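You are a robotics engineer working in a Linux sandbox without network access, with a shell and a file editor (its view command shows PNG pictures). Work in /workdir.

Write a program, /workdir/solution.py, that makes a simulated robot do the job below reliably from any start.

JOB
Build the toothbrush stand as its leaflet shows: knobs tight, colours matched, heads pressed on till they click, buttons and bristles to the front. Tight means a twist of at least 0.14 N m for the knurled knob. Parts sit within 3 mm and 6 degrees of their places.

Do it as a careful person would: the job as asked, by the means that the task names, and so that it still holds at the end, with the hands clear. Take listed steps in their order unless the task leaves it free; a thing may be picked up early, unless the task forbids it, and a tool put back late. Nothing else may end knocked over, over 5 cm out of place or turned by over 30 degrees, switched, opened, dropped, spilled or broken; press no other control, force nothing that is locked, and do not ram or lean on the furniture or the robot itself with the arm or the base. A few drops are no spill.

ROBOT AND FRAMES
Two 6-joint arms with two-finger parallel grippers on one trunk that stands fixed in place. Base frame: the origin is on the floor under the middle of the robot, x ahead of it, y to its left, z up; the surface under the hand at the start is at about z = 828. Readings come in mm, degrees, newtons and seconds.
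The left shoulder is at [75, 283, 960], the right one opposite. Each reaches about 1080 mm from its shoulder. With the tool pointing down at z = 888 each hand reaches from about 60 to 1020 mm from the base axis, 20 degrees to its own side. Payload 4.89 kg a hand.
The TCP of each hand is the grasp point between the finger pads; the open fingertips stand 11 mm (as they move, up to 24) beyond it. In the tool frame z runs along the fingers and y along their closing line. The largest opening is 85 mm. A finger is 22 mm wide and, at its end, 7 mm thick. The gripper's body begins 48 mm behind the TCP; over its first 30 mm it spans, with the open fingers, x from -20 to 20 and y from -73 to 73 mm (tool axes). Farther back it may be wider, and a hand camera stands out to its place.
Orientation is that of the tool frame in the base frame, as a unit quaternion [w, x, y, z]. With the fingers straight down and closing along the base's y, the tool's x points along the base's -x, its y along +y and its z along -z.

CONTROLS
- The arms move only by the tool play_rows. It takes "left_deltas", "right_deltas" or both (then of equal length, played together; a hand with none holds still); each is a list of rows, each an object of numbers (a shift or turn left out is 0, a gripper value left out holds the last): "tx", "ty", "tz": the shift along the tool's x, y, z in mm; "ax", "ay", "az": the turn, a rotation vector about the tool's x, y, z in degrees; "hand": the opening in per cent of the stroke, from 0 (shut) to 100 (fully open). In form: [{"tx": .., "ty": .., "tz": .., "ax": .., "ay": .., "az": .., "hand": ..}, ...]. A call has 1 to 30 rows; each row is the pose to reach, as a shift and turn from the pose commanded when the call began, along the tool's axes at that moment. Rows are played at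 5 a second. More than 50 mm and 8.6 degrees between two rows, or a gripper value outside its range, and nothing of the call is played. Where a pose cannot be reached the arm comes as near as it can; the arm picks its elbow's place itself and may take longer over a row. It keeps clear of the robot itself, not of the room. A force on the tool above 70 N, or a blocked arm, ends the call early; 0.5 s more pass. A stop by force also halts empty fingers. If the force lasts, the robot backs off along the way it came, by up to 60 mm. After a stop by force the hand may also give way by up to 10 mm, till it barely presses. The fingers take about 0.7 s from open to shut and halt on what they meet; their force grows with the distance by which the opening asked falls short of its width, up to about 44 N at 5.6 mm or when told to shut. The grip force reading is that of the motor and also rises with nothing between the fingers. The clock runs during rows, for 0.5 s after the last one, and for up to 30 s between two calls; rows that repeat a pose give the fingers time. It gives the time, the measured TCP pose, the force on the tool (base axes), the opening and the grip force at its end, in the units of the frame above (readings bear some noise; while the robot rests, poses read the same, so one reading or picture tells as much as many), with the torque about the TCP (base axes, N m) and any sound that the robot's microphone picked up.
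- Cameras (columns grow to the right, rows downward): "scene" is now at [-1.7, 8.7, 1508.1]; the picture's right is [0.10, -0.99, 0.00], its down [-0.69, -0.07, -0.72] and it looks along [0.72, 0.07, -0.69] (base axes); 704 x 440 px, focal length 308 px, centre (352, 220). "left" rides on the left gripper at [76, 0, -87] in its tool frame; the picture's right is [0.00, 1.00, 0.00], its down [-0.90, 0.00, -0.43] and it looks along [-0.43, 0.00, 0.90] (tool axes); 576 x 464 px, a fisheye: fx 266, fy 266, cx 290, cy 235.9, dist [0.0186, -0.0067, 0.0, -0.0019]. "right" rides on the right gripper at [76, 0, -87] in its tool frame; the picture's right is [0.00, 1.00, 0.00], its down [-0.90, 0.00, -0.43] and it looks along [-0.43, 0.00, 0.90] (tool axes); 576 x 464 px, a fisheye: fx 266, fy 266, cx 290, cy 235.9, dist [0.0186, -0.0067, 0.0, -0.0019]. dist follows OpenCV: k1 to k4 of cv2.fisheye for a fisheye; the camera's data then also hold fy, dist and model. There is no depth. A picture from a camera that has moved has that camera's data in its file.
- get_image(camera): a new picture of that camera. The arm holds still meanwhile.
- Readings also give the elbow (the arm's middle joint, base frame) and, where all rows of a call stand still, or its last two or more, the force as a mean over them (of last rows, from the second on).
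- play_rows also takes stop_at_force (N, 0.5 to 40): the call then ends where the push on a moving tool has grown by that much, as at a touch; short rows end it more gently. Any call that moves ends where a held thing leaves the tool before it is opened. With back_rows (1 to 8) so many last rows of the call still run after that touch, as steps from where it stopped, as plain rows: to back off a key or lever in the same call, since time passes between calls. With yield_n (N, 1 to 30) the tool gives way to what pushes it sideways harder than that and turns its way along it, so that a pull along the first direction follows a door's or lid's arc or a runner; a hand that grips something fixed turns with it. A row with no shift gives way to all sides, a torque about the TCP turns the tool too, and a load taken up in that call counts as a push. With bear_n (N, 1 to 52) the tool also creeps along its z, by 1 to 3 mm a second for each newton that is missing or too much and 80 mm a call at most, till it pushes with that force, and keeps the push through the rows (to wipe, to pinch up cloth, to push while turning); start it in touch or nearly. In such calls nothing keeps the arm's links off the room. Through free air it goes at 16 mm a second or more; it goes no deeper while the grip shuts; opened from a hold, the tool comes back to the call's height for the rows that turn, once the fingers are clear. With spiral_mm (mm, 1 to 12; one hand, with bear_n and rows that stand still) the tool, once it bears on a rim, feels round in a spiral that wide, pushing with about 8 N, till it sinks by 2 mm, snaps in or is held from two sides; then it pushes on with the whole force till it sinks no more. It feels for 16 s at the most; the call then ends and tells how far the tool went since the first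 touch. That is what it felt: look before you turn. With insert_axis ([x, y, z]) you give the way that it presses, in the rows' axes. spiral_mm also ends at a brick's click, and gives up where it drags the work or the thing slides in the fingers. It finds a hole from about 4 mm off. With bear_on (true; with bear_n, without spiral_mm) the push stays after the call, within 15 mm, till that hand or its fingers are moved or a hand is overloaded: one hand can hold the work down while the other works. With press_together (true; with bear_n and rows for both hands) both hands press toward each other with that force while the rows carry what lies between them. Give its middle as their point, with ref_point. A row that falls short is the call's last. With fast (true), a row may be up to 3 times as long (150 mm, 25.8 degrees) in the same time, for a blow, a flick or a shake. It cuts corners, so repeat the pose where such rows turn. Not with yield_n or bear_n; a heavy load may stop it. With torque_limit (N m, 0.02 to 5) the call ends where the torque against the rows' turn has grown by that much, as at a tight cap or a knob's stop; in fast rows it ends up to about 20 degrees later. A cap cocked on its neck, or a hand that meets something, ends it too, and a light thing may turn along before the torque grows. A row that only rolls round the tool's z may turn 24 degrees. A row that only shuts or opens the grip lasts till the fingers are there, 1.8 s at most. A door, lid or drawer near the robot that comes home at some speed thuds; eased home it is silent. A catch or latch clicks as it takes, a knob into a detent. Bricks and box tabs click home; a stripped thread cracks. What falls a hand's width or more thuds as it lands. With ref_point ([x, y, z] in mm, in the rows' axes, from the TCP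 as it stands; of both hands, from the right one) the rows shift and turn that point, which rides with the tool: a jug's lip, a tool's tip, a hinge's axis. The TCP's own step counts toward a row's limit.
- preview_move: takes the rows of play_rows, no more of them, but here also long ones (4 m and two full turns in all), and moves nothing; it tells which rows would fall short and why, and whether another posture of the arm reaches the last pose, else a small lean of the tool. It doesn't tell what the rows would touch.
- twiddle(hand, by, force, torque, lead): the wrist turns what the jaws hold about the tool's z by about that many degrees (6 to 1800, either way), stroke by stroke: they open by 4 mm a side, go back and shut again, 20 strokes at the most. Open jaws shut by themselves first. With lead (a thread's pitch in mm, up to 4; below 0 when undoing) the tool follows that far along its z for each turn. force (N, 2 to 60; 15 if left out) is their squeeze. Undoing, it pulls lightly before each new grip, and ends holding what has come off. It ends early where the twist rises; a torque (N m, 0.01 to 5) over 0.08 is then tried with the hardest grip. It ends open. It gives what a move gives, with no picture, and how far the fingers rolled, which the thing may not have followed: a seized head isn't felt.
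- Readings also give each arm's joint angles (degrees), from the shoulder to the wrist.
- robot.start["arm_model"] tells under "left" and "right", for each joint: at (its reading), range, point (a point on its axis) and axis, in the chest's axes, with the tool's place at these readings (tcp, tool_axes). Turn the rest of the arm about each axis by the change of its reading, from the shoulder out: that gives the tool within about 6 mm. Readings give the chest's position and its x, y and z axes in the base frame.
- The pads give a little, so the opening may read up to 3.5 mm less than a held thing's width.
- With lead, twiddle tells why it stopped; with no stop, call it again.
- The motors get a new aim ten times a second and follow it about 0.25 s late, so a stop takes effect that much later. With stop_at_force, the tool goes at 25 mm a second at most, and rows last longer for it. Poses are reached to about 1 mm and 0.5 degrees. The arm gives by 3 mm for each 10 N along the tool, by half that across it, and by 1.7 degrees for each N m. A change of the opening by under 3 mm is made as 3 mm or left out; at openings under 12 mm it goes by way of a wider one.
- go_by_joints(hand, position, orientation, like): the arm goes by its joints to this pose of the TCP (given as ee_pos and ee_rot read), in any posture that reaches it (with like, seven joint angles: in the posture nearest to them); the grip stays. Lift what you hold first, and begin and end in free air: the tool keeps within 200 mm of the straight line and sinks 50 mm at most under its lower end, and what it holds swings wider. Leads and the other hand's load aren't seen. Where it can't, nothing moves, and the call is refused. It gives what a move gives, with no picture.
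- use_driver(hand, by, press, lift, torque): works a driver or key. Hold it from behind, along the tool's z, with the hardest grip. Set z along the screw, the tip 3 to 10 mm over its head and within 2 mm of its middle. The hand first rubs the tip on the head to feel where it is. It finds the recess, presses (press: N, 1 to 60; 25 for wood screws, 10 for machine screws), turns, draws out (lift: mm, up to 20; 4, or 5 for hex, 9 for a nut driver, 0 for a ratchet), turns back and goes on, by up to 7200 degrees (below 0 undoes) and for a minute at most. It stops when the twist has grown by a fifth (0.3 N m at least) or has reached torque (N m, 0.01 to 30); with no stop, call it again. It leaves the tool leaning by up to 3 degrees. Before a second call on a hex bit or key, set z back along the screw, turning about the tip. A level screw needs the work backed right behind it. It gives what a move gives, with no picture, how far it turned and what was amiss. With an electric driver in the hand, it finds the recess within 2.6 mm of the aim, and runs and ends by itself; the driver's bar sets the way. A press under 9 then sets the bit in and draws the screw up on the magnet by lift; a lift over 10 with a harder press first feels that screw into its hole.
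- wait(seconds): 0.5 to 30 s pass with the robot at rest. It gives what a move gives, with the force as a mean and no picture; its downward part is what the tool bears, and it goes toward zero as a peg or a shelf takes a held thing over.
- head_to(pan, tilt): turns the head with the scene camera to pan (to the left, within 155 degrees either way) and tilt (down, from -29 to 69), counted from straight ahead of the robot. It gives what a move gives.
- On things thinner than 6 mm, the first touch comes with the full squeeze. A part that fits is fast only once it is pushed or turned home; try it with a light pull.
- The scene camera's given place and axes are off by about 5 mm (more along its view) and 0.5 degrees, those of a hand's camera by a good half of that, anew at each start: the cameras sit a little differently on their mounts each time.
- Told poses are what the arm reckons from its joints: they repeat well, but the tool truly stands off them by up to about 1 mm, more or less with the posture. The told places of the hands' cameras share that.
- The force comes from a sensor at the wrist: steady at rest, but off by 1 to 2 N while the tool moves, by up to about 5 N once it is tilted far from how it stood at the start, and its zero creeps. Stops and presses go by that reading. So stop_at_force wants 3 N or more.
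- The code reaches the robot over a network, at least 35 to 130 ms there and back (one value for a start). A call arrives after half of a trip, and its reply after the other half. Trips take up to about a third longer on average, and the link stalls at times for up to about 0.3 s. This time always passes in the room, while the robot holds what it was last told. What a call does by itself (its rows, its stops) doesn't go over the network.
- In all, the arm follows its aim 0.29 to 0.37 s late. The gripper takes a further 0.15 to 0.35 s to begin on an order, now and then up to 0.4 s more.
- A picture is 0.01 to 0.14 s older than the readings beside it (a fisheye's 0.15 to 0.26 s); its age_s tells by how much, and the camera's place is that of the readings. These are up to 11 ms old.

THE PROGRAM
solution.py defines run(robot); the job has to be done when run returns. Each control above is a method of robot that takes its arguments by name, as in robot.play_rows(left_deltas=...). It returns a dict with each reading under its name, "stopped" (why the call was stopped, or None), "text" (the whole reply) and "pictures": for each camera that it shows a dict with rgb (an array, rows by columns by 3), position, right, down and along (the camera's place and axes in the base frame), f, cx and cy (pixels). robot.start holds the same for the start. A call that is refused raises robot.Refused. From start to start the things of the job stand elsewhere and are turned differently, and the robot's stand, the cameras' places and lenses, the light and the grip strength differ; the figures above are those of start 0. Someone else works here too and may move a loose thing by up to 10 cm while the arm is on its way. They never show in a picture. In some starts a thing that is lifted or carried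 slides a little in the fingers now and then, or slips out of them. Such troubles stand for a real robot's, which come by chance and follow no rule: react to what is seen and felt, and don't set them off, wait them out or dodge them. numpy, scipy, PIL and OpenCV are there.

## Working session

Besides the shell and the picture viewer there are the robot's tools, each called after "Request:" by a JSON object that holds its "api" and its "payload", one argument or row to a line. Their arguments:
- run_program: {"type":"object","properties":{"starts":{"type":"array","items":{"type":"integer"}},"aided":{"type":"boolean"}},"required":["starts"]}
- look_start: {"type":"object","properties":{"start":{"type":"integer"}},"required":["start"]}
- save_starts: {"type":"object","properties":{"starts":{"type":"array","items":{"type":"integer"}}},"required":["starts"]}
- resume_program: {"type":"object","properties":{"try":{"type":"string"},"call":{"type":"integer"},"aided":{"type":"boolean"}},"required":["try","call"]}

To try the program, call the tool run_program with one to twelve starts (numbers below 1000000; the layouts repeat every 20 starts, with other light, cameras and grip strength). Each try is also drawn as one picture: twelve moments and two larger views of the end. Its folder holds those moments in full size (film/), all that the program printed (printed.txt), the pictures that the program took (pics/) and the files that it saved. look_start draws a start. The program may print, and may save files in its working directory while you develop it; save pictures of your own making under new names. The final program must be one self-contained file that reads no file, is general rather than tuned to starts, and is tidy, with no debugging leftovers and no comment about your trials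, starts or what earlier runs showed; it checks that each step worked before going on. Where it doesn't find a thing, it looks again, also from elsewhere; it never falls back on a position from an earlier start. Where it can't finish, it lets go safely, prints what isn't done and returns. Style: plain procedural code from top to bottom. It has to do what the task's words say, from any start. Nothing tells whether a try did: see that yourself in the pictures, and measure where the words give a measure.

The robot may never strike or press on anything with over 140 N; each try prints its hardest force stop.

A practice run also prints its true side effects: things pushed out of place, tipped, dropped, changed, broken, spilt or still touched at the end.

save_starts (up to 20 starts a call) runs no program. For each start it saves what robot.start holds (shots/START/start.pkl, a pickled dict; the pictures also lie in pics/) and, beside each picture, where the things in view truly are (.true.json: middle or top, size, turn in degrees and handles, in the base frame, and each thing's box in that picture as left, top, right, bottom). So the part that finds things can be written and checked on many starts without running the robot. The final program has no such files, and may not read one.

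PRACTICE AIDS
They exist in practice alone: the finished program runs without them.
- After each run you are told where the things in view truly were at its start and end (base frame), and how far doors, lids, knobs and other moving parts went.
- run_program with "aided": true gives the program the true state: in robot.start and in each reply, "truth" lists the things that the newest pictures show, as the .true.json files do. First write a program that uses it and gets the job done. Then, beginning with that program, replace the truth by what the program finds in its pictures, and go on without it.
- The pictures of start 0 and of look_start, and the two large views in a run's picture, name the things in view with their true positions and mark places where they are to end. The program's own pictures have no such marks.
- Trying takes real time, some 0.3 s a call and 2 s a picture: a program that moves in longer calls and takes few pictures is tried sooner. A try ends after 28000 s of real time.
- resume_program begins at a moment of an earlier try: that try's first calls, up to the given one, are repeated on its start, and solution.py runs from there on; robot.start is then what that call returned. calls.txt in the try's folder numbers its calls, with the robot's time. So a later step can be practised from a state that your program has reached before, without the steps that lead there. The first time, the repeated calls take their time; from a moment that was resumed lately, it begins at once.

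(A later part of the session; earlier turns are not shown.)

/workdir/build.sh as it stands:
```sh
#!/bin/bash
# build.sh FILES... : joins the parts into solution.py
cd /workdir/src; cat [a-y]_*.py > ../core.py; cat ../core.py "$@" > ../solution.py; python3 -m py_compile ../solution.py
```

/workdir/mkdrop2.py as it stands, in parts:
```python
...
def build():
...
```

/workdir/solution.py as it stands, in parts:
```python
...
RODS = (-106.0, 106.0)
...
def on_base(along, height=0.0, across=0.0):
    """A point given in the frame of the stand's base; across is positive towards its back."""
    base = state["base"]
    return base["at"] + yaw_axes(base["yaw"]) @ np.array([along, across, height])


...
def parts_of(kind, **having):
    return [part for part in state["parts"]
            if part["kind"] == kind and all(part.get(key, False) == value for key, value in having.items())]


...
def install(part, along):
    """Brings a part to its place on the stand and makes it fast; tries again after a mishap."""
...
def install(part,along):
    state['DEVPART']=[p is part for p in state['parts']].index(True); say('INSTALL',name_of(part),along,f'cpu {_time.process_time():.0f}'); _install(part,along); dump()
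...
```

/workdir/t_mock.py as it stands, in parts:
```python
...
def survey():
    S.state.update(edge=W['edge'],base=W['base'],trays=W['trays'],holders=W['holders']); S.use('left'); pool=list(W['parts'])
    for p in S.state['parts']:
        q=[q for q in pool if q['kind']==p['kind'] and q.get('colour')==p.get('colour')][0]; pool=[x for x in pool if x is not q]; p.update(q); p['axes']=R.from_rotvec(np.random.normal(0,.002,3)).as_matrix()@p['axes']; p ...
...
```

```bash
cd /workdir && cat mkdrop2.py src/z_drop.py; cat t_mock.py | head -60; cat t_rand.py | head -50
```

```text
"""mkdrop.py 'layout:kindN@frac,...' ... : dev build that opens the fingers in mid-carry, to practise the recovery."""
import sys,subprocess,numpy as np,t_plan,core
table={}
for a in sys.argv[1:]:
    s,spec=a.split(':'); t_plan.world(int(s)%20); b=core.state['base']
    table[(round(b['at'][0]),round(b['at'][1]),round(b['yaw']))]={d.split('@')[0]:float(d.split('@')[1]) for d in spec.split(',') if d}
open('src/z_drop.py','w').write('''
DROPS=%r
SEEN={}
_glide=glide
def glide(hand,waypoints,opening=None,step=35.,**o):
    held=[p for p in state['parts'] if p.get('held')==hand]
    if held and 'hover' in [f.function for f in _insp.stack(0)[1:4]] and not held[0].get('devseen'):
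        p=held[0]; p['devseen']=True; SEEN[p['kind']]=SEEN.get(p['kind'],0)+1; b=state['base']
        drops=DROPS[min(DROPS,key=lambda k:np.linalg.norm(np.subtract(k,(*b['at'][:2],b['yaw']))))]
        frac=drops.get(p['kind']+str(SEEN[p['kind']]))
        if frac is not None:
            start=pose_of(hand); poses=spaced([start]+list(waypoints),step); k=min(int(frac*len(poses)) if frac<1 else int(frac)-2,27); poses=(poses+poses[-1:]*3)[:k+3]
            place,axes=measured(hand)
            rows=[make_row(axes.T@(q[:3]-place),Rotation.from_matrix(axes.T@tool_axes(q)).as_rotvec(degrees=True)) for q in poses]
            rows[k]['hand']=min(100,(GRASP[p['kind']][2]+9)/.85); play(hand,rows); set_opening(hand,0)
            q=state['robot'].get_image(camera=hand)
            say('DROPPED',name_of(p),status(hand),[(t['centre'],t['yaw'],t['tilt']) for t in q.get('truth',[]) if p['kind'] in t['name'] and p.get('colour','') in t['name']])
            raise Trouble('dev drop')
    _glide(hand,waypoints,opening,step,**o)
_fbr=face_by_row
def face_by_row(parts):
    _fbr(parts); b=state['base']; drops=DROPS[min(DROPS,key=lambda k:np.linalg.norm(np.subtract(k,(*b['at'][:2],b['yaw']))))]
    for p in parts:
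        if p['kind']=='handle' and 'axes' in p: p['axes']=yaw_axes(drops.get(p['colour'],0))@p['axes']
def build():
    survey()
    rods = sorted(RODS, key=lambda along: -on_base(along)[1]); ok=True
    for kind, places in (("spacer", rods), ("plate", [0.0]), ("knob", rods)):
        for along, part in zip(places[:1] if kind=='knob' else places, sorted(parts_of(kind), key=awkwardness)):
            if ok or kind=='spacer':
                install(part, along); ok=ok and (part.get('placed') or kind=='knob')
    discs = sorted(zip(DISCS, state["base"]["colours"]), key=lambda disc: -on_base(disc[0])[1])
    for along, colour in discs[:2]:
        if ok: install(parts_of("handle", colour=colour)[0], along)
    for along, colour in discs[:2]:
        if parts_of("handle", colour=colour, placed=True): install(parts_of("head", colour=colour)[0], along)
    install(parts_of("beaker")[0], RING)
_call2=call
def call(name,**k):
    return {'text':'torque asked'} if name=='twiddle' else _call2(name,**k)
'''%table)
subprocess.run('./build.sh dev.txt z_drop.py && sed -i "s/turned + sweep < 5.3 \* 360/turned < 300/; s/\] + 700/] + 330/" solution.py',shell=True)

DROPS={(777, 60, -88): {'spacer2': 0.6, 'knob1': 0.6, 'handle1': 0.6, 'handle2': 0.2, 'head1': 0.25, 'head2': 0.55, 'beaker1': 0.3}, (669, 119, -100): {'spacer1': 0.35, 'plate1': 0.6, 'knob1': 0.4, 'handle1': 0.45, 'handle2': 0.7, 'head1': 0.4, 'head2': 0.15, 'beaker1': 0.15}, (844, -29, -97): {'spacer1': 0.65, 'knob1': 0.15, 'handle1': 0.15, 'handle2': 0.5, 'head1': 0.6, 'head2': 0.3, 'beaker1': 0.45}, (758, 48, 80): {'spacer2': 0.4, 'plate1': 0.25, 'knob1': 0.8, 'handle1': 0.35, 'handle2': 0.3, 'head1': 0.75, 'head2': 0.2, 'beaker1': 0.6}}
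SEEN={}
_glide=glide
def glide(hand,waypoints,opening=None,step=35.,**o):
    held=[p for p in state['parts'] if p.get('held')==hand]
    if held and 'hover' in [f.function for f in _insp.stack(0)[1:4]] and not held[0].get('devseen'):
        p=held[0]; p['devseen']=True; SEEN[p['kind']]=SEEN.get(p['kind'],0)+1; b=state['base']
        drops=DROPS[min(DROPS,key=lambda k:np.linalg.norm(np.subtract(k,(*b['at'][:2],b['yaw']))))]
        frac=drops.get(p['kind']+str(SEEN[p['kind']]))
        if frac is not None:
            start=pose_of(hand); poses=spaced([start]+list(waypoints),step); k=min(int(frac*len(poses)) if frac<1 else int(frac)-2,27); poses=(poses+poses[-1:]*3)[:k+3]
            place,axes=measured(hand)
            rows=[make_row(axes.T@(q[:3]-place),Rotation.from_matrix(axes.T@tool_axes(q)).as_rotvec(degrees=True)) for q in poses]
            rows[k]['hand']=min(100,(GRASP[p['kind']][2]+9)/.85); play(hand,rows); set_opening(hand,0)
            q=state['robot'].get_image(camera=hand)
            say('DROPPED',name_of(p),status(hand),[(t['centre'],t['yaw'],t['tilt']) for t in q.get('truth',[]) if p['kind'] in t['name'] and p.get('colour','') in t['name']])
            raise Trouble('dev drop')
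    _glide(hand,waypoints,opening,step,**o)
_fbr=face_by_row
def face_by_row(parts):
    _fbr(parts); b=state['base']; drops=DROPS[min(DROPS,key=lambda k:np.linalg.norm(np.subtract(k,(*b['at'][:2],b['yaw']))))]
    for p in parts:
        if p['kind']=='handle' and 'axes' in p: p['axes']=yaw_axes(drops.get(p['colour'],0))@p['axes']
def build():
    survey()
    rods = sorted(RODS, key=lambda along: -on_base(along)[1]); ok=True
    for kind, places in (("spacer", rods), ("plate", [0.0]), ("knob", rods)):
        for along, part in zip(places[:1] if kind=='knob' else places, sorted(parts_of(kind), key=awkwardness)):
            if ok or kind=='spacer':
                install(part, along); ok=ok and (part.get('placed') or kind=='knob')
    discs = sorted(zip(DISCS, state["base"]["colours"]), key=lambda disc: -on_base(disc[0])[1])
    for along, colour in discs[:2]:
        if ok: install(parts_of("handle", colour=colour)[0], along)
    for along, colour in discs[:2]:
        if parts_of("handle", colour=colour, placed=True): install(parts_of("head", colour=colour)[0], along)
    install(parts_of("beaker")[0], RING)
_call2=call
def call(name,**k):
    return {'text':'torque asked'} if name=='twiddle' else _call2(name,**k)
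"""Kinematic mock: exercises the control flow of solution.py (perception stubbed) to catch Python errors."""
import sys,os,numpy as np,copy,importlib.util
from scipy.spatial.transform import Rotation as R
from devlib import start
import t_plan, core
s=int(sys.argv[1]); P=float(sys.argv[2]); rng=np.random.default_rng(s)
t_plan.world(s); W=copy.deepcopy({k:core.state[k] for k in('base','parts','trays','holders','edge')}); st=start(s)
spec=importlib.util.spec_from_file_location('sol','solution.py'); S=importlib.util.module_from_spec(spec)
os.makedirs('/tmp/mock',exist_ok=True); spec.loader.exec_module(S); S.OUT=open('/tmp/mock/out.txt','w'); os.chdir('/tmp/mock')
class Robot:
    class Refused(Exception): pass
    def __init__(s):
        s.start=st; s.r=dict(st); s.yaw={'left':0.,'right':0.}
    def out(s,stopped=None,text=''): s.r.update(stopped=stopped,text=text,time=s.r['time']+1); return dict(s.r)
    def play_rows(s,**k):
        h='left' if 'left_deltas' in k else 'right'; rows=k[h+'_deltas']; assert 1<=len(rows)<=30
        p,A=S.measured(h); prev=np.zeros(6); stopped=None
        for row in rows:
            v=np.array([row.get(c,0) for c in('tx','ty','tz','ax','ay','az')]); d=v-prev
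            assert np.linalg.norm(d[:3])<=50.01,d
            dr=np.degrees((R.from_rotvec(prev[3:],degrees=True).inv()*R.from_rotvec(v[3:],degrees=True)).magnitude())
            assert dr<=8.61 or (dr<=24.01 and not np.any(v[:5])),(dr,v); prev=v
            B=A@R.from_rotvec(v[3:],degrees=True).as_matrix(); s.yaw[h]+=S.wrap(np.degrees(np.arctan2(-B[0,1],B[1,1]))-s.yaw[h])
            if 'hand' in row:
                assert 0<=row['hand']<=100; o=row['hand']*.85; part=S.state['parts'][S.state.get('DEVPART') or 0]
                s.r[h+'_opening']=S.GRASP[part['kind']][2]-.4 if o<20.5 and (o==0 or part['kind']=='knob') else o
        x,y,z,w=R.from_matrix(B).as_quat(); s.r[h+'_ee_pos']=p+A@v[:3]; s.r[h+'_ee_rot']=[w,x,y,z]
        s.r[h+'_joint angles']=[0]*6+[s.yaw[h]*(1 if h=='left' else -1)]
        if len(S.carried(h)) and len(rows)>6 and 'stop_at_force' not in k and rng.random()<P: s.r[h+'_opening']=0; stopped='held thing left'
        return s.out(stopped,'heard: snap' if rng.random()<.3 else '')
    def twiddle(s,**k): return s.out(None,'rose to the torque asked for')
    def wait(s,**k): return s.out()
    def get_image(s,camera): return dict(s.r,pictures=st['pictures'])
def survey():
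    S.state.update(edge=W['edge'],base=W['base'],trays=W['trays'],holders=W['holders']); S.use('left'); pool=list(W['parts'])
    for p in S.state['parts']:
        q=[q for q in pool if q['kind']==p['kind'] and q.get('colour')==p.get('colour')][0]; pool=[x for x in pool if x is not q]; p.update(q); p['axes']=R.from_rotvec(np.random.normal(0,.002,3)).as_matrix()@p['axes']; p['at']=p['at']+np.random.normal(0,.3,3)
S.survey=survey
real=S.fit_outline
def fo(views,outline,at,axes,*a):
    real(views[:1],outline,at,axes,*a); ok=rng.random()>P; S.LAST[0]=at
    return at,axes,.8*ok,80*ok
S.fit_outline=fo
ru,rl=S.find_upright,S.find_lying
def fu(views,part,near,spread,*a):
    ru(views[:1],dict(part),near,min(spread,25),*a)
    if part.get('lost'):
        if 'at' not in part:
            if part.get('fallen') and part['kind']!='plate' and not part.get('was') : return False
            part.update(at=np.r_[part['last seen'][:2] if part['kind']!='plate' else (640,0),828.],axes=S.yaw_axes(-70)); part['was']=False
        return S.upright(part)
    return rng.random()>P
def fl(views,part,near,spread):
    rl(views[:1],dict(part,axes=np.eye(3)),near,25)
    if 'at' not in part: part.update(at=np.array([640,30,828+S.SIZE[part['kind']][0]]),axes=S.lying_axes(rng.uniform(0,360)),was=True)
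    return True
S.find_upright,S.find_lying=fu,fl
rly=S.label_yaw
def ly(v,p):
    rly(v,p); return None if rng.random()<P else S.state['base']['yaw']+(rng.random()<.3)*rng.uniform(-40,40)
"""Kinematic mock on randomly changed layouts: how often planning or travel gives up."""
import sys,os,numpy as np,copy,time
from scipy.spatial.transform import Rotation as R
from devlib import start
import t_plan, core as S
LOG=[]
class Robot:
    class Refused(Exception): pass
    def __init__(s,st): s.start=st; s.r=dict(st); s.yaw={'left':0.,'right':0.}; s.minx=9e9; s.maxz=0
    def out(s,stopped=None,text=''): s.r.update(stopped=stopped,text=text,time=s.r['time']+1); return dict(s.r)
    def play_rows(s,**k):
        h='left' if 'left_deltas' in k else 'right'; p,A=S.measured(h)
        for row in k[h+'_deltas']:
            v=np.array([row.get(c,0) for c in('tx','ty','tz','ax','ay','az')])
            B=A@R.from_rotvec(v[3:],degrees=True).as_matrix(); s.yaw[h]+=S.wrap(np.degrees(np.arctan2(-B[0,1],B[1,1]))-s.yaw[h])
            if 'hand' in row:
                o=row['hand']*.85; part=CUR[0]
                s.r[h+'_opening']=S.GRASP[part['kind']][2]-.4 if o<20.5 and (o==0 or part['kind']=='knob') else o
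            if any(q.get('held')==h for q in S.state['parts']): s.minx=min(s.minx,(p+A@v[:3])[0]-S.state['trays']['left']['at'][0])
        x,y,z,w=R.from_matrix(B).as_quat(); s.r[h+'_ee_pos']=p+A@v[:3]; s.r[h+'_ee_rot']=[w,x,y,z]
        s.r[h+'_joint angles']=[0]*6+[s.yaw[h]*(1 if h=='left' else -1)]
        return s.out(None,'heard: snap')
    def twiddle(s,**k): return s.out(None,'rose to the torque asked for')
    def wait(s,**k): return s.out()
CUR=[None]; _install=S.install
def install(p,a): CUR[0]=p; _install(p,a)
S.install=install; S.look=lambda h:None; S.fit_outline=lambda v,o,at,ax,*a:(at,ax,.8,80); S.spot_plate=lambda *a:[]; S.spot_base=lambda *a:None
def fu(v,p,*a,**k): return True
S.find_upright=fu
def search(p): p['lost']=p['fallen']=False; return True
S.search=search; S.work_loose=lambda p:None
FR=[]
def ly(v,p):
    place,A=S.measured(S.state['working']); cam=place+A@(76,0,-87); off=cam-p['at']-85*S.UP; by=S.state['base']['yaw']
    FR.append((round(S.wrap(S.bearing(off)-by+90)),round(np.degrees(np.arcsin(off[2]/np.linalg.norm(off)))),round(np.linalg.norm(off))))
    if TURN and not p.get('devturned'): p['devturned']=1; return by+np.random.uniform(-180,180)
    return by
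S.label_yaw=ly; TURN=os.environ.get('TURN')
S.print=lambda *a:LOG.append(' '.join(x if isinstance(x,str) else repr(x) for x in a))
_cg=S.choose_grip
def cg(p,t):
    t0=time.time(); r=_cg(p,t)
    if r and p.get('cramped'): LOG.append(f"cramped {p['kind']} {np.round(r[1][3:])}")
    if r and len(t)>1: LOG.append(f"rest {p['kind']}")
    if time.time()-t0>4: LOG.append(f"slow {time.time()-t0:.0f}")
    return r
S.choose_grip=cg
def make(n):
    rng=np.random.default_rng(n); s=n%20; t_plan.world(s); W=copy.deepcopy({k:S.state[k] for k in('base','parts','trays','holders','edge')})
    tr=W['trays']['left']; tr['room']=rng.choice([136,138,148,160,180])+5; A=S.yaw_axes(tr['yaw']); info=[]
```

```bash
cd /workdir && python3 - <<'EOF'
s=open('mkdrop2.py').read()
a=s.index('def build():'); b=s.index("_call2=call")
s=s[:a]+'''def build():
    survey()
    rods = sorted(RODS, key=lambda along: -on_base(along)[1])
    for kind, places in (("spacer", rods), ("plate", [0.0])):
        for along, part in zip(places, sorted(parts_of(kind), key=awkwardness)): install(part, along)
'''+s[b:]
s=s.replace(r'''; s/\] + 700/] + 330/''','')
open('mkdrop3.py','w').write(s)
EOF
./build.sh dev.txt && for s in 3 7; do python3 t_mock.py $s 0.1 2>&1 | tail -1; done; grep -c BUG /tmp/mock/out.txt; rm -f out.txt; python3 mkdrop3.py '1:plate1@0.95' '3:plate1@0.85' '5:plate1@0.9' '7:plate1@0.75' '9:plate1@0.95' '11:plate1@0.65' '14:plate1@0.8' '17:plate1@0.85' '2:plate1@0.9' '6:plate1@0.7' '10:plate1@0.55' '12:plate1@0.8' && grep -n "^DROPS" solution.py | cut -c1-200
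```

```text
The stand is built.
The stand is built.
0
2156:DROPS={(703, 60, -98): {'plate1': 0.95}, (669, 119, -100): {'plate1': 0.85}, (758, 48, 80): {'plate1': 0.9}, (657, 64, -95): {'plate1': 0.75}, (679, 68, -91): {'plate1': 0.95}, (776, 5, -92): {'p
/workdir/mkdrop3.py:40: SyntaxWarning: invalid escape sequence '\*'
  subprocess.run('./build.sh dev.txt z_drop.py && sed -i "s/turned + sweep < 5.3 \* 360/turned < 300/" solution.py',shell=True)
```

Request:
{"api": "run_program", "payload": {
  "starts": [1,3,5,7,9,11,14,17,2,6,10,12],
  "aided": true
}}

```text
start 1: the program ran to its end; ended at 416 s after 212 calls; force stops 0; side effects: none; picture: runs/037_start1/film.png
truly, at the start (base frame, mm): toothbrush stand base middle [698.0, 24.0, 876.0], turned -98.0 degrees; spacer tube middle [699.0, 336.0, 859.0], turned -21.0 degrees; spacer tube middle [712.0, 416.0, 859.0], turned -11.0 degrees; bamboo rack plate middle [789.0, 356.0, 850.0], turned -87.0 degrees; rinsing beaker middle [684.0, 265.0, 874.0], turned 55.0 degrees; blue brush handle middle [755.0, -346.0, 907.0], turned -91.0 degrees; pink brush handle middle [756.0, -222.0, 907.0], turned -91.0 degrees; green brush handle middle [754.0, -408.0, 907.0], turned -91.0 degrees; orange brush handle middle [756.0, -284.0, 907.0], turned -91.0 degrees; knurled knob middle [674.0, 394.0, 841.0], turned 22.0 degrees; knurled knob middle [722.0, 382.0, 841.0], turned -87.0 degrees; blue brush head middle [659.0, -282.0, 866.0], turned -91.0 degrees; pink brush head middle [657.0, -406.0, 866.0], turned -91.0 degrees; green brush head middle [659.0, -220.0, 866.0], turned -91.0 degrees; orange brush head middle [658.0, -344.0, 866.0], turned -91.0 degrees; stand parts tray middle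 [724.0, 352.0, 837.0], turned -87.0 degrees
truly, at the end (base frame, mm): toothbrush stand base middle [699.0, 24.0, 876.0], turned -98.0 degrees; spacer tube middle [689.0, -46.0, 877.0], turned -35.0 degrees; spacer tube middle [719.0, 164.0, 877.0], turned -9.0 degrees; bamboo rack plate middle [628.0, 69.0, 832.0], turned -95.0 degrees; rinsing beaker middle [684.0, 265.0, 874.0], turned 55.0 degrees; blue brush handle middle [755.0, -346.0, 907.0], turned -91.0 degrees; pink brush handle middle [756.0, -222.0, 907.0], turned -91.0 degrees; green brush handle middle [754.0, -408.0, 907.0], turned -91.0 degrees; orange brush handle middle [756.0, -284.0, 907.0], turned -91.0 degrees; knurled knob middle [674.0, 394.0, 841.0], turned 22.0 degrees; knurled knob middle [722.0, 382.0, 841.0], turned -87.0 degrees; blue brush head middle [659.0, -282.0, 866.0], turned -91.0 degrees; pink brush head middle [657.0, -406.0, 866.0], turned -91.0 degrees; green brush head middle [659.0, -220.0, 866.0], turned -91.0 degrees; orange brush head middle [658.0, -344.0, 866.0], turned -91.0 degrees
truly, parts that move: ultraviolet box lid turns from 0 (shut) to 100 (open) degrees: -0 at the start, -0 to -0 on the way, -0 at the end; ultraviolet box start button slides from 0 (shut) to 3 (open) mm: -0 at the start, -0 to -0 on the way, -0 at the end
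Mishap: dev drop
Mishap: there is no way to take the plate
Mishap: there is no way to take the plate
Not done: plate, knob, knob, blue handle, pink handle, green handle, orange handle, blue head, pink head, green head, orange head, beaker

start 3: the program ran to its end; ended at 237 s after 126 calls; force stops 0; side effects: none; picture: runs/037_start3/film.png
truly, at the start (base frame, mm): toothbrush stand base middle [663.0, 84.0, 876.0], turned -100.0 degrees; spacer tube middle [581.0, 507.0, 859.0], turned -170.0 degrees; spacer tube middle [527.0, 470.0, 859.0], turned 162.0 degrees; bamboo rack plate middle [682.0, 411.0, 850.0], turned -86.0 degrees; rinsing beaker middle [610.0, 336.0, 874.0], turned 62.0 degrees; blue brush handle middle [668.0, -275.0, 907.0], turned -94.0 degrees; pink brush handle middle [677.0, -152.0, 907.0], turned -94.0 degrees; green brush handle middle [664.0, -337.0, 907.0], turned -94.0 degrees; orange brush handle middle [672.0, -213.0, 907.0], turned -94.0 degrees; knurled knob middle [560.0, 432.0, 841.0], turned -86.0 degrees; knurled knob middle [615.0, 436.0, 841.0], turned -86.0 degrees; blue brush head middle [576.0, -207.0, 866.0], turned -94.0 degrees; pink brush head middle [567.0, -330.0, 866.0], turned -94.0 degrees; green brush head middle [580.0, -145.0, 866.0], turned -94.0 degrees; orange brush head middle [571.0, -268.0, 866.0], turned -94.0 degrees; toothbrush tray middle [620.0, -241.0, 841.0], turned -94.0 degrees
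truly, at the end (base frame, mm): toothbrush stand base middle [663.0, 84.0, 876.0], turned -100.0 degrees; spacer tube middle [687.0, 223.0, 877.0], turned 179.0 degrees; spacer tube middle [652.0, 14.0, 877.0], turned 162.0 degrees; bamboo rack plate middle [670.0, 119.0, 909.0], turned -100.0 degrees; rinsing beaker middle [610.0, 336.0, 874.0], turned 62.0 degrees; blue brush handle middle [668.0, -275.0, 907.0], turned -94.0 degrees; pink brush handle middle [677.0, -152.0, 907.0], turned -94.0 degrees; green brush handle middle [664.0, -337.0, 907.0], turned -94.0 degrees; orange brush handle middle [672.0, -213.0, 907.0], turned -94.0 degrees; knurled knob middle [560.0, 432.0, 841.0], turned -86.0 degrees; knurled knob middle [615.0, 436.0, 841.0], turned -86.0 degrees; blue brush head middle [576.0, -207.0, 866.0], turned -94.0 degrees; pink brush head middle [567.0, -330.0, 866.0], turned -94.0 degrees; green brush head middle [580.0, -145.0, 866.0], turned -94.0 degrees; orange brush head middle [571.0, -268.0, 866.0], turned -94.0 degrees; stand parts tray middle [617.0, 406.0, 837.0], turned -86.0 degrees
Mishap: dev drop
Not done: knob, knob, blue handle, pink handle, green handle, orange handle, blue head, pink head, green head, orange head, beaker

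start 5: the program ran to its end; ended at 420 s after 212 calls; force stops 0; side effects: none; picture: runs/037_start5/film.png
truly, at the start (base frame, mm): toothbrush stand base middle [764.0, 83.0, 876.0], turned 80.0 degrees; spacer tube middle [689.0, 491.0, 859.0], turned -87.0 degrees; spacer tube middle [758.0, 470.0, 859.0], turned 120.0 degrees; bamboo rack plate middle [813.0, 408.0, 850.0], turned -87.0 degrees; rinsing beaker middle [694.0, 362.0, 874.0], turned 88.0 degrees; blue brush handle middle [814.0, -271.0, 907.0], turned -90.0 degrees; pink brush handle middle [814.0, -147.0, 907.0], turned -90.0 degrees; green brush handle middle [814.0, -333.0, 907.0], turned -90.0 degrees; orange brush handle middle [814.0, -209.0, 907.0], turned -90.0 degrees; knurled knob middle [692.0, 431.0, 841.0], turned -87.0 degrees; knurled knob middle [739.0, 429.0, 841.0], turned -105.0 degrees; blue brush head middle [717.0, -209.0, 866.0], turned -90.0 degrees; pink brush head middle [717.0, -333.0, 866.0], turned -90.0 degrees; green brush head middle [717.0, -147.0, 866.0], turned -90.0 degrees; orange brush head middle [717.0, -271.0, 866.0], turned -90.0 degrees; stand parts tray middle [748.0, 404.0, 837.0], turned -87.0 degrees
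truly, at the end (base frame, mm): toothbrush stand base middle [764.0, 83.0, 876.0], turned 80.0 degrees; spacer tube middle [741.0, -57.0, 877.0], turned -88.0 degrees; spacer tube middle [776.0, 151.0, 877.0], turned 121.0 degrees; bamboo rack plate middle [691.0, 92.0, 832.0], turned -100.0 degrees; rinsing beaker middle [694.0, 362.0, 874.0], turned 88.0 degrees; blue brush handle middle [814.0, -271.0, 907.0], turned -90.0 degrees; pink brush handle middle [814.0, -147.0, 907.0], turned -90.0 degrees; green brush handle middle [814.0, -333.0, 907.0], turned -90.0 degrees; orange brush handle middle [814.0, -209.0, 907.0], turned -90.0 degrees; knurled knob middle [692.0, 431.0, 841.0], turned -87.0 degrees; knurled knob middle [739.0, 429.0, 841.0], turned -105.0 degrees; blue brush head middle [717.0, -209.0, 866.0], turned -90.0 degrees; pink brush head middle [717.0, -333.0, 866.0], turned -90.0 degrees; green brush head middle [717.0, -147.0, 866.0], turned -90.0 degrees; orange brush head middle [717.0, -271.0, 866.0], turned -90.0 degrees
truly, parts that move: ultraviolet box lid turns from 0 (shut) to 100 (open) degrees: -0 at the start, -0 to -0 on the way, -0 at the end; ultraviolet box start button slides from 0 (shut) to 3 (open) mm: -0 at the start, -0 to -0 on the way, -0 at the end
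Mishap: dev drop
Mishap: there is no way to take the plate
Mishap: there is no way to take the plate
Not done: plate, knob, knob, blue handle, pink handle, green handle, orange handle, blue head, pink head, green head, orange head, beaker

start 7: the program ran to its end; ended at 377 s after 187 calls; force stops 0; side effects: none; picture: runs/037_start7/film.png
truly, at the start (base frame, mm): toothbrush stand base middle [654.0, 28.0, 876.0], turned -95.0 degrees; spacer tube middle [655.0, 314.0, 859.0], turned 103.0 degrees; spacer tube middle [612.0, 459.0, 859.0], turned 119.0 degrees; bamboo rack plate middle [728.0, 347.0, 850.0], turned -93.0 degrees; rinsing beaker middle [600.0, 257.0, 874.0], turned 23.0 degrees; blue brush handle middle [726.0, -324.0, 907.0], turned -89.0 degrees; pink brush handle middle [724.0, -200.0, 907.0], turned -89.0 degrees; green brush handle middle [727.0, -386.0, 907.0], turned -89.0 degrees; orange brush handle middle [725.0, -262.0, 907.0], turned -89.0 degrees; knurled knob middle [619.0, 391.0, 841.0], turned -164.0 degrees; knurled knob middle [669.0, 399.0, 841.0], turned 5.0 degrees; blue brush head middle [628.0, -263.0, 866.0], turned -89.0 degrees; pink brush head middle [630.0, -387.0, 866.0], turned -89.0 degrees; green brush head middle [627.0, -201.0, 866.0], turned -89.0 degrees; orange brush head middle [629.0, -325.0, 866.0], turned -89.0 degrees; stand parts tray middle [663.0, 350.0, 837.0], turned -93.0 degrees
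truly, at the end (base frame, mm): toothbrush stand base middle [654.0, 28.0, 876.0], turned -95.0 degrees; spacer tube middle [666.0, 170.0, 878.0], turned 99.0 degrees; spacer tube middle [648.0, -42.0, 877.0], turned 161.0 degrees; bamboo rack plate middle [628.0, 141.0, 890.0], turned -101.0 degrees; rinsing beaker middle [600.0, 257.0, 874.0], turned 23.0 degrees; blue brush handle middle [726.0, -324.0, 907.0], turned -89.0 degrees; pink brush handle middle [724.0, -200.0, 907.0], turned -89.0 degrees; green brush handle middle [727.0, -386.0, 907.0], turned -89.0 degrees; orange brush handle middle [725.0, -262.0, 907.0], turned -89.0 degrees; knurled knob middle [619.0, 391.0, 841.0], turned -164.0 degrees; knurled knob middle [669.0, 399.0, 841.0], turned 5.0 degrees; blue brush head middle [628.0, -263.0, 866.0], turned -89.0 degrees; pink brush head middle [630.0, -387.0, 866.0], turned -89.0 degrees; green brush head middle [627.0, -201.0, 866.0], turned -89.0 degrees; orange brush head middle [629.0, -325.0, 866.0], turned -89.0 degrees; stand parts tray middle [663.0, 350.0, 837.0], turned -93.0 degrees
truly, parts that move: ultraviolet box lid turns from 0 (shut) to 100 (open) degrees: -0 at the start, -0 to -0 on the way, -0 at the end; ultraviolet box start button slides from 0 (shut) to 3 (open) mm: -0 at the start, -0 to -0 on the way, -0 at the end
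Mishap: dev drop
Not done: plate, knob, knob, blue handle, pink handle, green handle, orange handle, blue head, pink head, green head, orange head, beaker

start 9: the program ran to its end; ended at 385 s after 200 calls; force stops 0; side effects: none; picture: runs/037_start9/film.png
truly, at the start (base frame, mm): toothbrush stand base middle [678.0, 32.0, 876.0], turned -91.0 degrees; spacer tube middle [674.0, 419.0, 859.0], turned 31.0 degrees; spacer tube middle [626.0, 422.0, 859.0], turned -143.0 degrees; bamboo rack plate middle [779.0, 350.0, 850.0], turned -90.0 degrees; rinsing beaker middle [666.0, 314.0, 874.0], turned -9.0 degrees; blue brush handle middle [743.0, -330.0, 907.0], turned -89.0 degrees; pink brush handle middle [740.0, -206.0, 907.0], turned -89.0 degrees; green brush handle middle [745.0, -392.0, 907.0], turned -89.0 degrees; orange brush handle middle [741.0, -268.0, 907.0], turned -89.0 degrees; knurled knob middle [659.0, 380.0, 841.0], turned -90.0 degrees; knurled knob middle [714.0, 380.0, 841.0], turned -90.0 degrees; blue brush head middle [645.0, -270.0, 866.0], turned -89.0 degrees; pink brush head middle [648.0, -394.0, 866.0], turned -89.0 degrees; green brush head middle [643.0, -208.0, 866.0], turned -89.0 degrees; orange brush head middle [646.0, -332.0, 866.0], turned -89.0 degrees; stand parts tray middle [714.0, 350.0, 837.0], turned -90.0 degrees
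truly, at the end (base frame, mm): toothbrush stand base middle [678.0, 32.0, 876.0], turned -91.0 degrees; spacer tube middle [680.0, 175.0, 877.0], turned 31.0 degrees; spacer tube middle [677.0, -38.0, 877.0], turned -140.0 degrees; bamboo rack plate middle [603.0, 75.0, 832.0], turned -89.0 degrees; rinsing beaker middle [666.0, 314.0, 874.0], turned -9.0 degrees; blue brush handle middle [743.0, -330.0, 907.0], turned -89.0 degrees; pink brush handle middle [740.0, -206.0, 907.0], turned -89.0 degrees; green brush handle middle [745.0, -392.0, 907.0], turned -89.0 degrees; orange brush handle middle [741.0, -268.0, 907.0], turned -89.0 degrees; knurled knob middle [659.0, 380.0, 841.0], turned -90.0 degrees; knurled knob middle [714.0, 380.0, 841.0], turned -90.0 degrees; blue brush head middle [645.0, -270.0, 866.0], turned -89.0 degrees; pink brush head middle [648.0, -394.0, 866.0], turned -89.0 degrees; green brush head middle [643.0, -208.0, 866.0], turned -89.0 degrees; orange brush head middle [646.0, -332.0, 866.0], turned -89.0 degrees
truly, parts that move: ultraviolet box lid turns from 0 (shut) to 100 (open) degrees: -0 at the start, -0 to -0 on the way, -0 at the end; ultraviolet box start button slides from 0 (shut) to 3 (open) mm: -0 at the start, -0 to -0 on the way, -0 at the end
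Mishap: dev drop
Mishap: there is no way to take the plate
Mishap: there is no way to take the plate
Not done: plate, knob, knob, blue handle, pink handle, green handle, orange handle, blue head, pink head, green head, orange head, beaker

start 11: the program ran to its end; ended at 238 s after 129 calls; force stops 0; side effects: none; picture: runs/037_start11/film.png
truly, at the start (base frame, mm): toothbrush stand base middle [775.0, -31.0, 876.0], turned -92.0 degrees; spacer tube middle [680.0, 395.0, 859.0], turned -86.0 degrees; spacer tube middle [730.0, 406.0, 859.0], turned 13.0 degrees; bamboo rack plate middle [826.0, 289.0, 850.0], turned -94.0 degrees; rinsing beaker middle [726.0, 232.0, 874.0], turned -94.0 degrees; blue brush handle middle [811.0, -399.0, 907.0], turned -90.0 degrees; pink brush handle middle [812.0, -275.0, 907.0], turned -90.0 degrees; green brush handle middle [811.0, -461.0, 907.0], turned -90.0 degrees; orange brush handle middle [811.0, -337.0, 907.0], turned -90.0 degrees; knurled knob middle [709.0, 328.0, 841.0], turned -94.0 degrees; knurled knob middle [764.0, 324.0, 841.0], turned -94.0 degrees; blue brush head middle [714.0, -336.0, 866.0], turned -90.0 degrees; pink brush head middle [714.0, -460.0, 866.0], turned -90.0 degrees; green brush head middle [715.0, -274.0, 866.0], turned -90.0 degrees; orange brush head middle [714.0, -398.0, 866.0], turned -90.0 degrees; toothbrush tray middle [761.0, -368.0, 841.0], turned -90.0 degrees
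truly, at the end (base frame, mm): toothbrush stand base middle [775.0, -31.0, 876.0], turned -92.0 degrees; spacer tube middle [774.0, -101.0, 877.0], turned -89.0 degrees; spacer tube middle [778.0, 111.0, 877.0], turned 15.0 degrees; bamboo rack plate middle [776.0, 4.0, 909.0], turned -91.0 degrees; rinsing beaker middle [727.0, 232.0, 874.0], turned -94.0 degrees; blue brush handle middle [811.0, -399.0, 907.0], turned -90.0 degrees; pink brush handle middle [812.0, -275.0, 907.0], turned -90.0 degrees; green brush handle middle [811.0, -461.0, 907.0], turned -90.0 degrees; orange brush handle middle [811.0, -337.0, 907.0], turned -90.0 degrees; knurled knob middle [709.0, 328.0, 841.0], turned -94.0 degrees; knurled knob middle [764.0, 324.0, 841.0], turned -94.0 degrees; blue brush head middle [714.0, -336.0, 866.0], turned -90.0 degrees; pink brush head middle [714.0, -460.0, 866.0], turned -90.0 degrees; green brush head middle [715.0, -274.0, 866.0], turned -90.0 degrees; orange brush head middle [714.0, -398.0, 866.0], turned -90.0 degrees
Mishap: dev drop
Not done: knob, knob, blue handle, pink handle, green handle, orange handle, blue head, pink head, green head, orange head, beaker

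start 14: the program ran to its end; ended at 230 s after 121 calls; force stops 0; side effects: none; picture: runs/037_start14/film.png
truly, at the start (base frame, mm): toothbrush stand base middle [667.0, 31.0, 876.0], turned -101.0 degrees; spacer tube middle [588.0, 278.0, 859.0], turned -157.0 degrees; spacer tube middle [621.0, 439.0, 859.0], turned -12.0 degrees; bamboo rack plate middle [743.0, 356.0, 850.0], turned -92.0 degrees; rinsing beaker middle [646.0, 294.0, 874.0], turned -92.0 degrees; blue brush handle middle [714.0, -321.0, 907.0], turned -90.0 degrees; pink brush handle middle [714.0, -197.0, 907.0], turned -90.0 degrees; green brush handle middle [714.0, -383.0, 907.0], turned -90.0 degrees; orange brush handle middle [714.0, -259.0, 907.0], turned -90.0 degrees; knurled knob middle [606.0, 390.0, 841.0], turned -96.0 degrees; knurled knob middle [679.0, 388.0, 841.0], turned -92.0 degrees; blue brush head middle [617.0, -259.0, 866.0], turned -90.0 degrees; pink brush head middle [617.0, -383.0, 866.0], turned -90.0 degrees; green brush head middle [617.0, -197.0, 866.0], turned -90.0 degrees; orange brush head middle [617.0, -321.0, 866.0], turned -90.0 degrees; toothbrush tray middle [664.0, -290.0, 841.0], turned -90.0 degrees
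truly, at the end (base frame, mm): toothbrush stand base middle [667.0, 31.0, 876.0], turned -101.0 degrees; spacer tube middle [654.0, -38.0, 877.0], turned -166.0 degrees; spacer tube middle [693.0, 170.0, 877.0], turned -12.0 degrees; bamboo rack plate middle [673.0, 65.0, 909.0], turned -101.0 degrees; rinsing beaker middle [646.0, 294.0, 874.0], turned -92.0 degrees; blue brush handle middle [714.0, -321.0, 907.0], turned -90.0 degrees; pink brush handle middle [714.0, -197.0, 907.0], turned -90.0 degrees; green brush handle middle [714.0, -383.0, 907.0], turned -90.0 degrees; orange brush handle middle [714.0, -259.0, 907.0], turned -90.0 degrees; knurled knob middle [606.0, 390.0, 841.0], turned -96.0 degrees; knurled knob middle [679.0, 388.0, 841.0], turned -92.0 degrees; blue brush head middle [617.0, -259.0, 866.0], turned -90.0 degrees; pink brush head middle [617.0, -383.0, 866.0], turned -90.0 degrees; green brush head middle [617.0, -197.0, 866.0], turned -90.0 degrees; orange brush head middle [617.0, -321.0, 866.0], turned -90.0 degrees; stand parts tray middle [678.0, 358.0, 837.0], turned -92.0 degrees
Mishap: dev drop
Not done: knob, knob, blue handle, pink handle, green handle, orange handle, blue head, pink head, green head, orange head, beaker

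start 17: the program ran to its end; ended at 239 s after 134 calls; force stops 0; side effects: none; picture: runs/037_start17/film.png
truly, at the start (base frame, mm): toothbrush stand base middle [656.0, 17.0, 876.0], turned 128.0 degrees; spacer tube middle [626.0, 454.0, 859.0], turned -99.0 degrees; spacer tube middle [668.0, 351.0, 859.0], turned 86.0 degrees; bamboo rack plate middle [731.0, 346.0, 850.0], turned -99.0 degrees; rinsing beaker middle [594.0, 311.0, 874.0], turned -132.0 degrees; blue brush handle middle [721.0, -332.0, 907.0], turned -84.0 degrees; pink brush handle middle [709.0, -209.0, 907.0], turned -84.0 degrees; green brush handle middle [727.0, -394.0, 907.0], turned -84.0 degrees; orange brush handle middle [715.0, -271.0, 907.0], turned -84.0 degrees; knurled knob middle [600.0, 412.0, 841.0], turned -157.0 degrees; knurled knob middle [674.0, 404.0, 841.0], turned 110.0 degrees; blue brush head middle [618.0, -280.0, 866.0], turned -84.0 degrees; pink brush head middle [631.0, -403.0, 866.0], turned -84.0 degrees; green brush head middle [612.0, -218.0, 866.0], turned -84.0 degrees; orange brush head middle [624.0, -342.0, 866.0], turned -84.0 degrees; stand parts tray middle [666.0, 356.0, 837.0], turned -99.0 degrees
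truly, at the end (base frame, mm): toothbrush stand base middle [656.0, 17.0, 876.0], turned 128.0 degrees; spacer tube middle [742.0, -95.0, 877.0], turned -94.0 degrees; spacer tube middle [613.0, 72.0, 877.0], turned 90.0 degrees; bamboo rack plate middle [678.0, -11.0, 909.0], turned -52.0 degrees; rinsing beaker middle [594.0, 311.0, 874.0], turned -132.0 degrees; blue brush handle middle [721.0, -332.0, 907.0], turned -84.0 degrees; pink brush handle middle [709.0, -209.0, 907.0], turned -84.0 degrees; green brush handle middle [727.0, -394.0, 907.0], turned -84.0 degrees; orange brush handle middle [715.0, -271.0, 907.0], turned -84.0 degrees; knurled knob middle [600.0, 412.0, 841.0], turned -157.0 degrees; knurled knob middle [674.0, 404.0, 841.0], turned 110.0 degrees; blue brush head middle [618.0, -280.0, 866.0], turned -84.0 degrees; pink brush head middle [631.0, -403.0, 866.0], turned -84.0 degrees; green brush head middle [612.0, -218.0, 866.0], turned -84.0 degrees; orange brush head middle [624.0, -342.0, 866.0], turned -84.0 degrees; stand parts tray middle [666.0, 356.0, 837.0], turned -99.0 degrees
Mishap: dev drop
Not done: knob, knob, blue handle, pink handle, green handle, orange handle, blue head, pink head, green head, orange head, beaker

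start 2: the program ran to its end; ended at 287 s after 143 calls; force stops 0; side effects: none; picture: runs/037_start2/film.png
truly, at the start (base frame, mm): toothbrush stand base middle [778.0, 24.0, 876.0], turned -88.0 degrees; spacer tube middle [696.0, 456.0, 859.0], turned -92.0 degrees; spacer tube middle [777.0, 463.0, 859.0], turned -164.0 degrees; bamboo rack plate middle [835.0, 358.0, 850.0], turned -88.0 degrees; rinsing beaker middle [713.0, 313.0, 874.0], turned -47.0 degrees; blue brush handle middle [810.0, -336.0, 907.0], turned -92.0 degrees; pink brush handle middle [813.0, -212.0, 907.0], turned -92.0 degrees; green brush handle middle [808.0, -398.0, 907.0], turned -92.0 degrees; orange brush handle middle [812.0, -274.0, 907.0], turned -92.0 degrees; knurled knob middle [714.0, 383.0, 841.0], turned -88.0 degrees; knurled knob middle [769.0, 385.0, 841.0], turned -88.0 degrees; blue brush head middle [715.0, -271.0, 866.0], turned -92.0 degrees; pink brush head middle [711.0, -395.0, 866.0], turned -92.0 degrees; green brush head middle [717.0, -209.0, 866.0], turned -92.0 degrees; orange brush head middle [713.0, -333.0, 866.0], turned -92.0 degrees; toothbrush tray middle [761.0, -304.0, 841.0], turned -92.0 degrees
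truly, at the end (base frame, mm): toothbrush stand base middle [778.0, 24.0, 876.0], turned -88.0 degrees; spacer tube middle [774.0, 166.0, 877.0], turned -47.0 degrees; spacer tube middle [780.0, -46.0, 877.0], turned 165.0 degrees; bamboo rack plate middle [777.0, 60.0, 909.0], turned -88.0 degrees; rinsing beaker middle [713.0, 313.0, 874.0], turned -47.0 degrees; blue brush handle middle [810.0, -336.0, 907.0], turned -92.0 degrees; pink brush handle middle [813.0, -212.0, 907.0], turned -92.0 degrees; green brush handle middle [808.0, -398.0, 907.0], turned -92.0 degrees; orange brush handle middle [812.0, -274.0, 907.0], turned -92.0 degrees; knurled knob middle [714.0, 383.0, 841.0], turned -88.0 degrees; knurled knob middle [769.0, 385.0, 841.0], turned -88.0 degrees; blue brush head middle [715.0, -271.0, 866.0], turned -92.0 degrees; pink brush head middle [711.0, -395.0, 866.0], turned -92.0 degrees; green brush head middle [717.0, -209.0, 866.0], turned -92.0 degrees; orange brush head middle [713.0, -333.0, 866.0], turned -92.0 degrees
Mishap: dev drop
Not done: knob, knob, blue handle, pink handle, green handle, orange handle, blue head, pink head, green head, orange head, beaker

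start 6: the program ran to its end; ended at 332 s after 172 calls; force stops 0; side effects: none; picture: runs/037_start6/film.png
truly, at the start (base frame, mm): toothbrush stand base middle [717.0, 39.0, 876.0], turned 61.0 degrees; spacer tube middle [644.0, 333.0, 859.0], turned 118.0 degrees; spacer tube middle [626.0, 415.0, 859.0], turned -129.0 degrees; bamboo rack plate middle [779.0, 350.0, 850.0], turned -90.0 degrees; rinsing beaker middle [646.0, 272.0, 874.0], turned -174.0 degrees; blue brush handle middle [774.0, -343.0, 907.0], turned -92.0 degrees; pink brush handle middle [778.0, -219.0, 907.0], turned -92.0 degrees; green brush handle middle [772.0, -405.0, 907.0], turned -92.0 degrees; orange brush handle middle [776.0, -281.0, 907.0], turned -92.0 degrees; knurled knob middle [659.0, 380.0, 841.0], turned -90.0 degrees; knurled knob middle [714.0, 380.0, 841.0], turned -90.0 degrees; blue brush head middle [679.0, -278.0, 866.0], turned -92.0 degrees; pink brush head middle [675.0, -402.0, 866.0], turned -92.0 degrees; green brush head middle [681.0, -216.0, 866.0], turned -92.0 degrees; orange brush head middle [677.0, -340.0, 866.0], turned -92.0 degrees; stand parts tray middle [714.0, 350.0, 837.0], turned -90.0 degrees
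truly, at the end (base frame, mm): toothbrush stand base middle [717.0, 39.0, 876.0], turned 61.0 degrees; spacer tube middle [750.0, 100.0, 877.0], turned 179.0 degrees; spacer tube middle [649.0, -86.0, 877.0], turned -132.0 degrees; bamboo rack plate middle [630.0, 119.0, 856.0], turned -109.0 degrees; rinsing beaker middle [682.0, 126.0, 856.0], turned 151.0 degrees; blue brush handle middle [774.0, -343.0, 907.0], turned -92.0 degrees; pink brush handle middle [778.0, -219.0, 907.0], turned -92.0 degrees; green brush handle middle [772.0, -405.0, 907.0], turned -92.0 degrees; orange brush handle middle [776.0, -281.0, 907.0], turned -92.0 degrees; knurled knob middle [659.0, 380.0, 841.0], turned -90.0 degrees; knurled knob middle [714.0, 380.0, 841.0], turned -90.0 degrees; blue brush head middle [679.0, -278.0, 866.0], turned -92.0 degrees; pink brush head middle [675.0, -402.0, 866.0], turned -92.0 degrees; green brush head middle [681.0, -216.0, 866.0], turned -92.0 degrees; orange brush head middle [677.0, -340.0, 866.0], turned -92.0 degrees
truly, parts that move: ultraviolet box lid turns from 0 (shut) to 100 (open) degrees: -0 at the start, -0 to -0 on the way, -0 at the end; ultraviolet box start button slides from 0 (shut) to 3 (open) mm: -0 at the start, -0 to -0 on the way, -0 at the end
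Mishap: dev drop
Not done: plate, knob, knob, blue handle, pink handle, green handle, orange handle, blue head, pink head, green head, orange head, beaker

start 10: the program ran to its end; ended at 463 s after 247 calls; force stops 0; side effects: none; picture: runs/037_start10/film.png
truly, at the start (base frame, mm): toothbrush stand base middle [697.0, 88.0, 876.0], turned -90.0 degrees; spacer tube middle [624.0, 465.0, 859.0], turned -120.0 degrees; spacer tube middle [716.0, 520.0, 859.0], turned 86.0 degrees; bamboo rack plate middle [775.0, 403.0, 850.0], turned -90.0 degrees; rinsing beaker middle [679.0, 312.0, 874.0], turned 40.0 degrees; blue brush handle middle [762.0, -291.0, 907.0], turned -95.0 degrees; pink brush handle middle [773.0, -167.0, 907.0], turned -95.0 degrees; green brush handle middle [757.0, -353.0, 907.0], turned -95.0 degrees; orange brush handle middle [768.0, -229.0, 907.0], turned -95.0 degrees; knurled knob middle [655.0, 432.0, 841.0], turned -90.0 degrees; knurled knob middle [710.0, 433.0, 841.0], turned -90.0 degrees; blue brush head middle [671.0, -221.0, 866.0], turned -95.0 degrees; pink brush head middle [661.0, -345.0, 866.0], turned -95.0 degrees; green brush head middle [676.0, -159.0, 866.0], turned -95.0 degrees; orange brush head middle [666.0, -283.0, 866.0], turned -95.0 degrees; stand parts tray middle [710.0, 403.0, 837.0], turned -90.0 degrees
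truly, at the end (base frame, mm): toothbrush stand base middle [697.0, 88.0, 876.0], turned -90.0 degrees; spacer tube middle [698.0, 231.0, 877.0], turned -124.0 degrees; spacer tube middle [697.0, 18.0, 877.0], turned 29.0 degrees; bamboo rack plate middle [775.0, 126.0, 832.0], turned -90.0 degrees; rinsing beaker middle [679.0, 312.0, 874.0], turned 40.0 degrees; blue brush handle middle [762.0, -291.0, 907.0], turned -95.0 degrees; pink brush handle middle [773.0, -167.0, 907.0], turned -95.0 degrees; green brush handle middle [757.0, -353.0, 907.0], turned -95.0 degrees; orange brush handle middle [768.0, -229.0, 907.0], turned -95.0 degrees; knurled knob middle [655.0, 432.0, 841.0], turned -90.0 degrees; knurled knob middle [710.0, 433.0, 841.0], turned -90.0 degrees; blue brush head middle [671.0, -221.0, 866.0], turned -95.0 degrees; pink brush head middle [661.0, -345.0, 866.0], turned -95.0 degrees; green brush head middle [676.0, -159.0, 866.0], turned -95.0 degrees; orange brush head middle [666.0, -283.0, 866.0], turned -95.0 degrees
truly, parts that move: ultraviolet box lid turns from 0 (shut) to 100 (open) degrees: -0 at the start, -0 to -0 on the way, -0 at the end; ultraviolet box start button slides from 0 (shut) to 3 (open) mm: -0 at the start, -0 to -0 on the way, -0 at the end
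Mishap: the spacer is not where it was
Mishap: dev drop
Mishap: there is no way to take the plate
Mishap: there is no way to take the plate
Not done: plate, knob, knob, blue handle, pink handle, green handle, orange handle, blue head, pink head, green head, orange head, beaker

start 12: the program ran to its end; ended at 234 s after 126 calls; force stops 0; side effects: none; picture: runs/037_start12/film.png
truly, at the start (base frame, mm): toothbrush stand base middle [643.0, 29.0, 876.0], turned -84.0 degrees; spacer tube middle [599.0, 324.0, 859.0], turned 39.0 degrees; spacer tube middle [625.0, 285.0, 859.0], turned 123.0 degrees; bamboo rack plate middle [685.0, 343.0, 850.0], turned -94.0 degrees; rinsing beaker middle [555.0, 261.0, 874.0], turned 151.0 degrees; blue brush handle middle [671.0, -329.0, 907.0], turned -90.0 degrees; pink brush handle middle [671.0, -205.0, 907.0], turned -90.0 degrees; green brush handle middle [670.0, -391.0, 907.0], turned -90.0 degrees; orange brush handle middle [671.0, -267.0, 907.0], turned -90.0 degrees; knurled knob middle [568.0, 382.0, 841.0], turned -94.0 degrees; knurled knob middle [623.0, 378.0, 841.0], turned -94.0 degrees; blue brush head middle [574.0, -266.0, 866.0], turned -90.0 degrees; pink brush head middle [574.0, -390.0, 866.0], turned -90.0 degrees; green brush head middle [574.0, -204.0, 866.0], turned -90.0 degrees; orange brush head middle [574.0, -328.0, 866.0], turned -90.0 degrees; toothbrush tray middle [621.0, -298.0, 841.0], turned -90.0 degrees
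truly, at the end (base frame, mm): toothbrush stand base middle [643.0, 29.0, 876.0], turned -84.0 degrees; spacer tube middle [649.0, -40.0, 877.0], turned 39.0 degrees; spacer tube middle [628.0, 171.0, 877.0], turned 122.0 degrees; bamboo rack plate middle [639.0, 66.0, 909.0], turned -84.0 degrees; rinsing beaker middle [555.0, 262.0, 874.0], turned 151.0 degrees; blue brush handle middle [671.0, -329.0, 907.0], turned -90.0 degrees; pink brush handle middle [671.0, -205.0, 907.0], turned -90.0 degrees; green brush handle middle [670.0, -391.0, 907.0], turned -90.0 degrees; orange brush handle middle [671.0, -267.0, 907.0], turned -90.0 degrees; knurled knob middle [568.0, 382.0, 841.0], turned -94.0 degrees; knurled knob middle [623.0, 378.0, 841.0], turned -94.0 degrees; blue brush head middle [574.0, -266.0, 866.0], turned -90.0 degrees; pink brush head middle [574.0, -390.0, 866.0], turned -90.0 degrees; green brush head middle [574.0, -204.0, 866.0], turned -90.0 degrees; orange brush head middle [574.0, -328.0, 866.0], turned -90.0 degrees; stand parts tray middle [620.0, 348.0, 837.0], turned -94.0 degrees
Mishap: dev drop
Not done: knob, knob, blue handle, pink handle, green handle, orange handle, blue head, pink head, green head, orange head, beaker
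```

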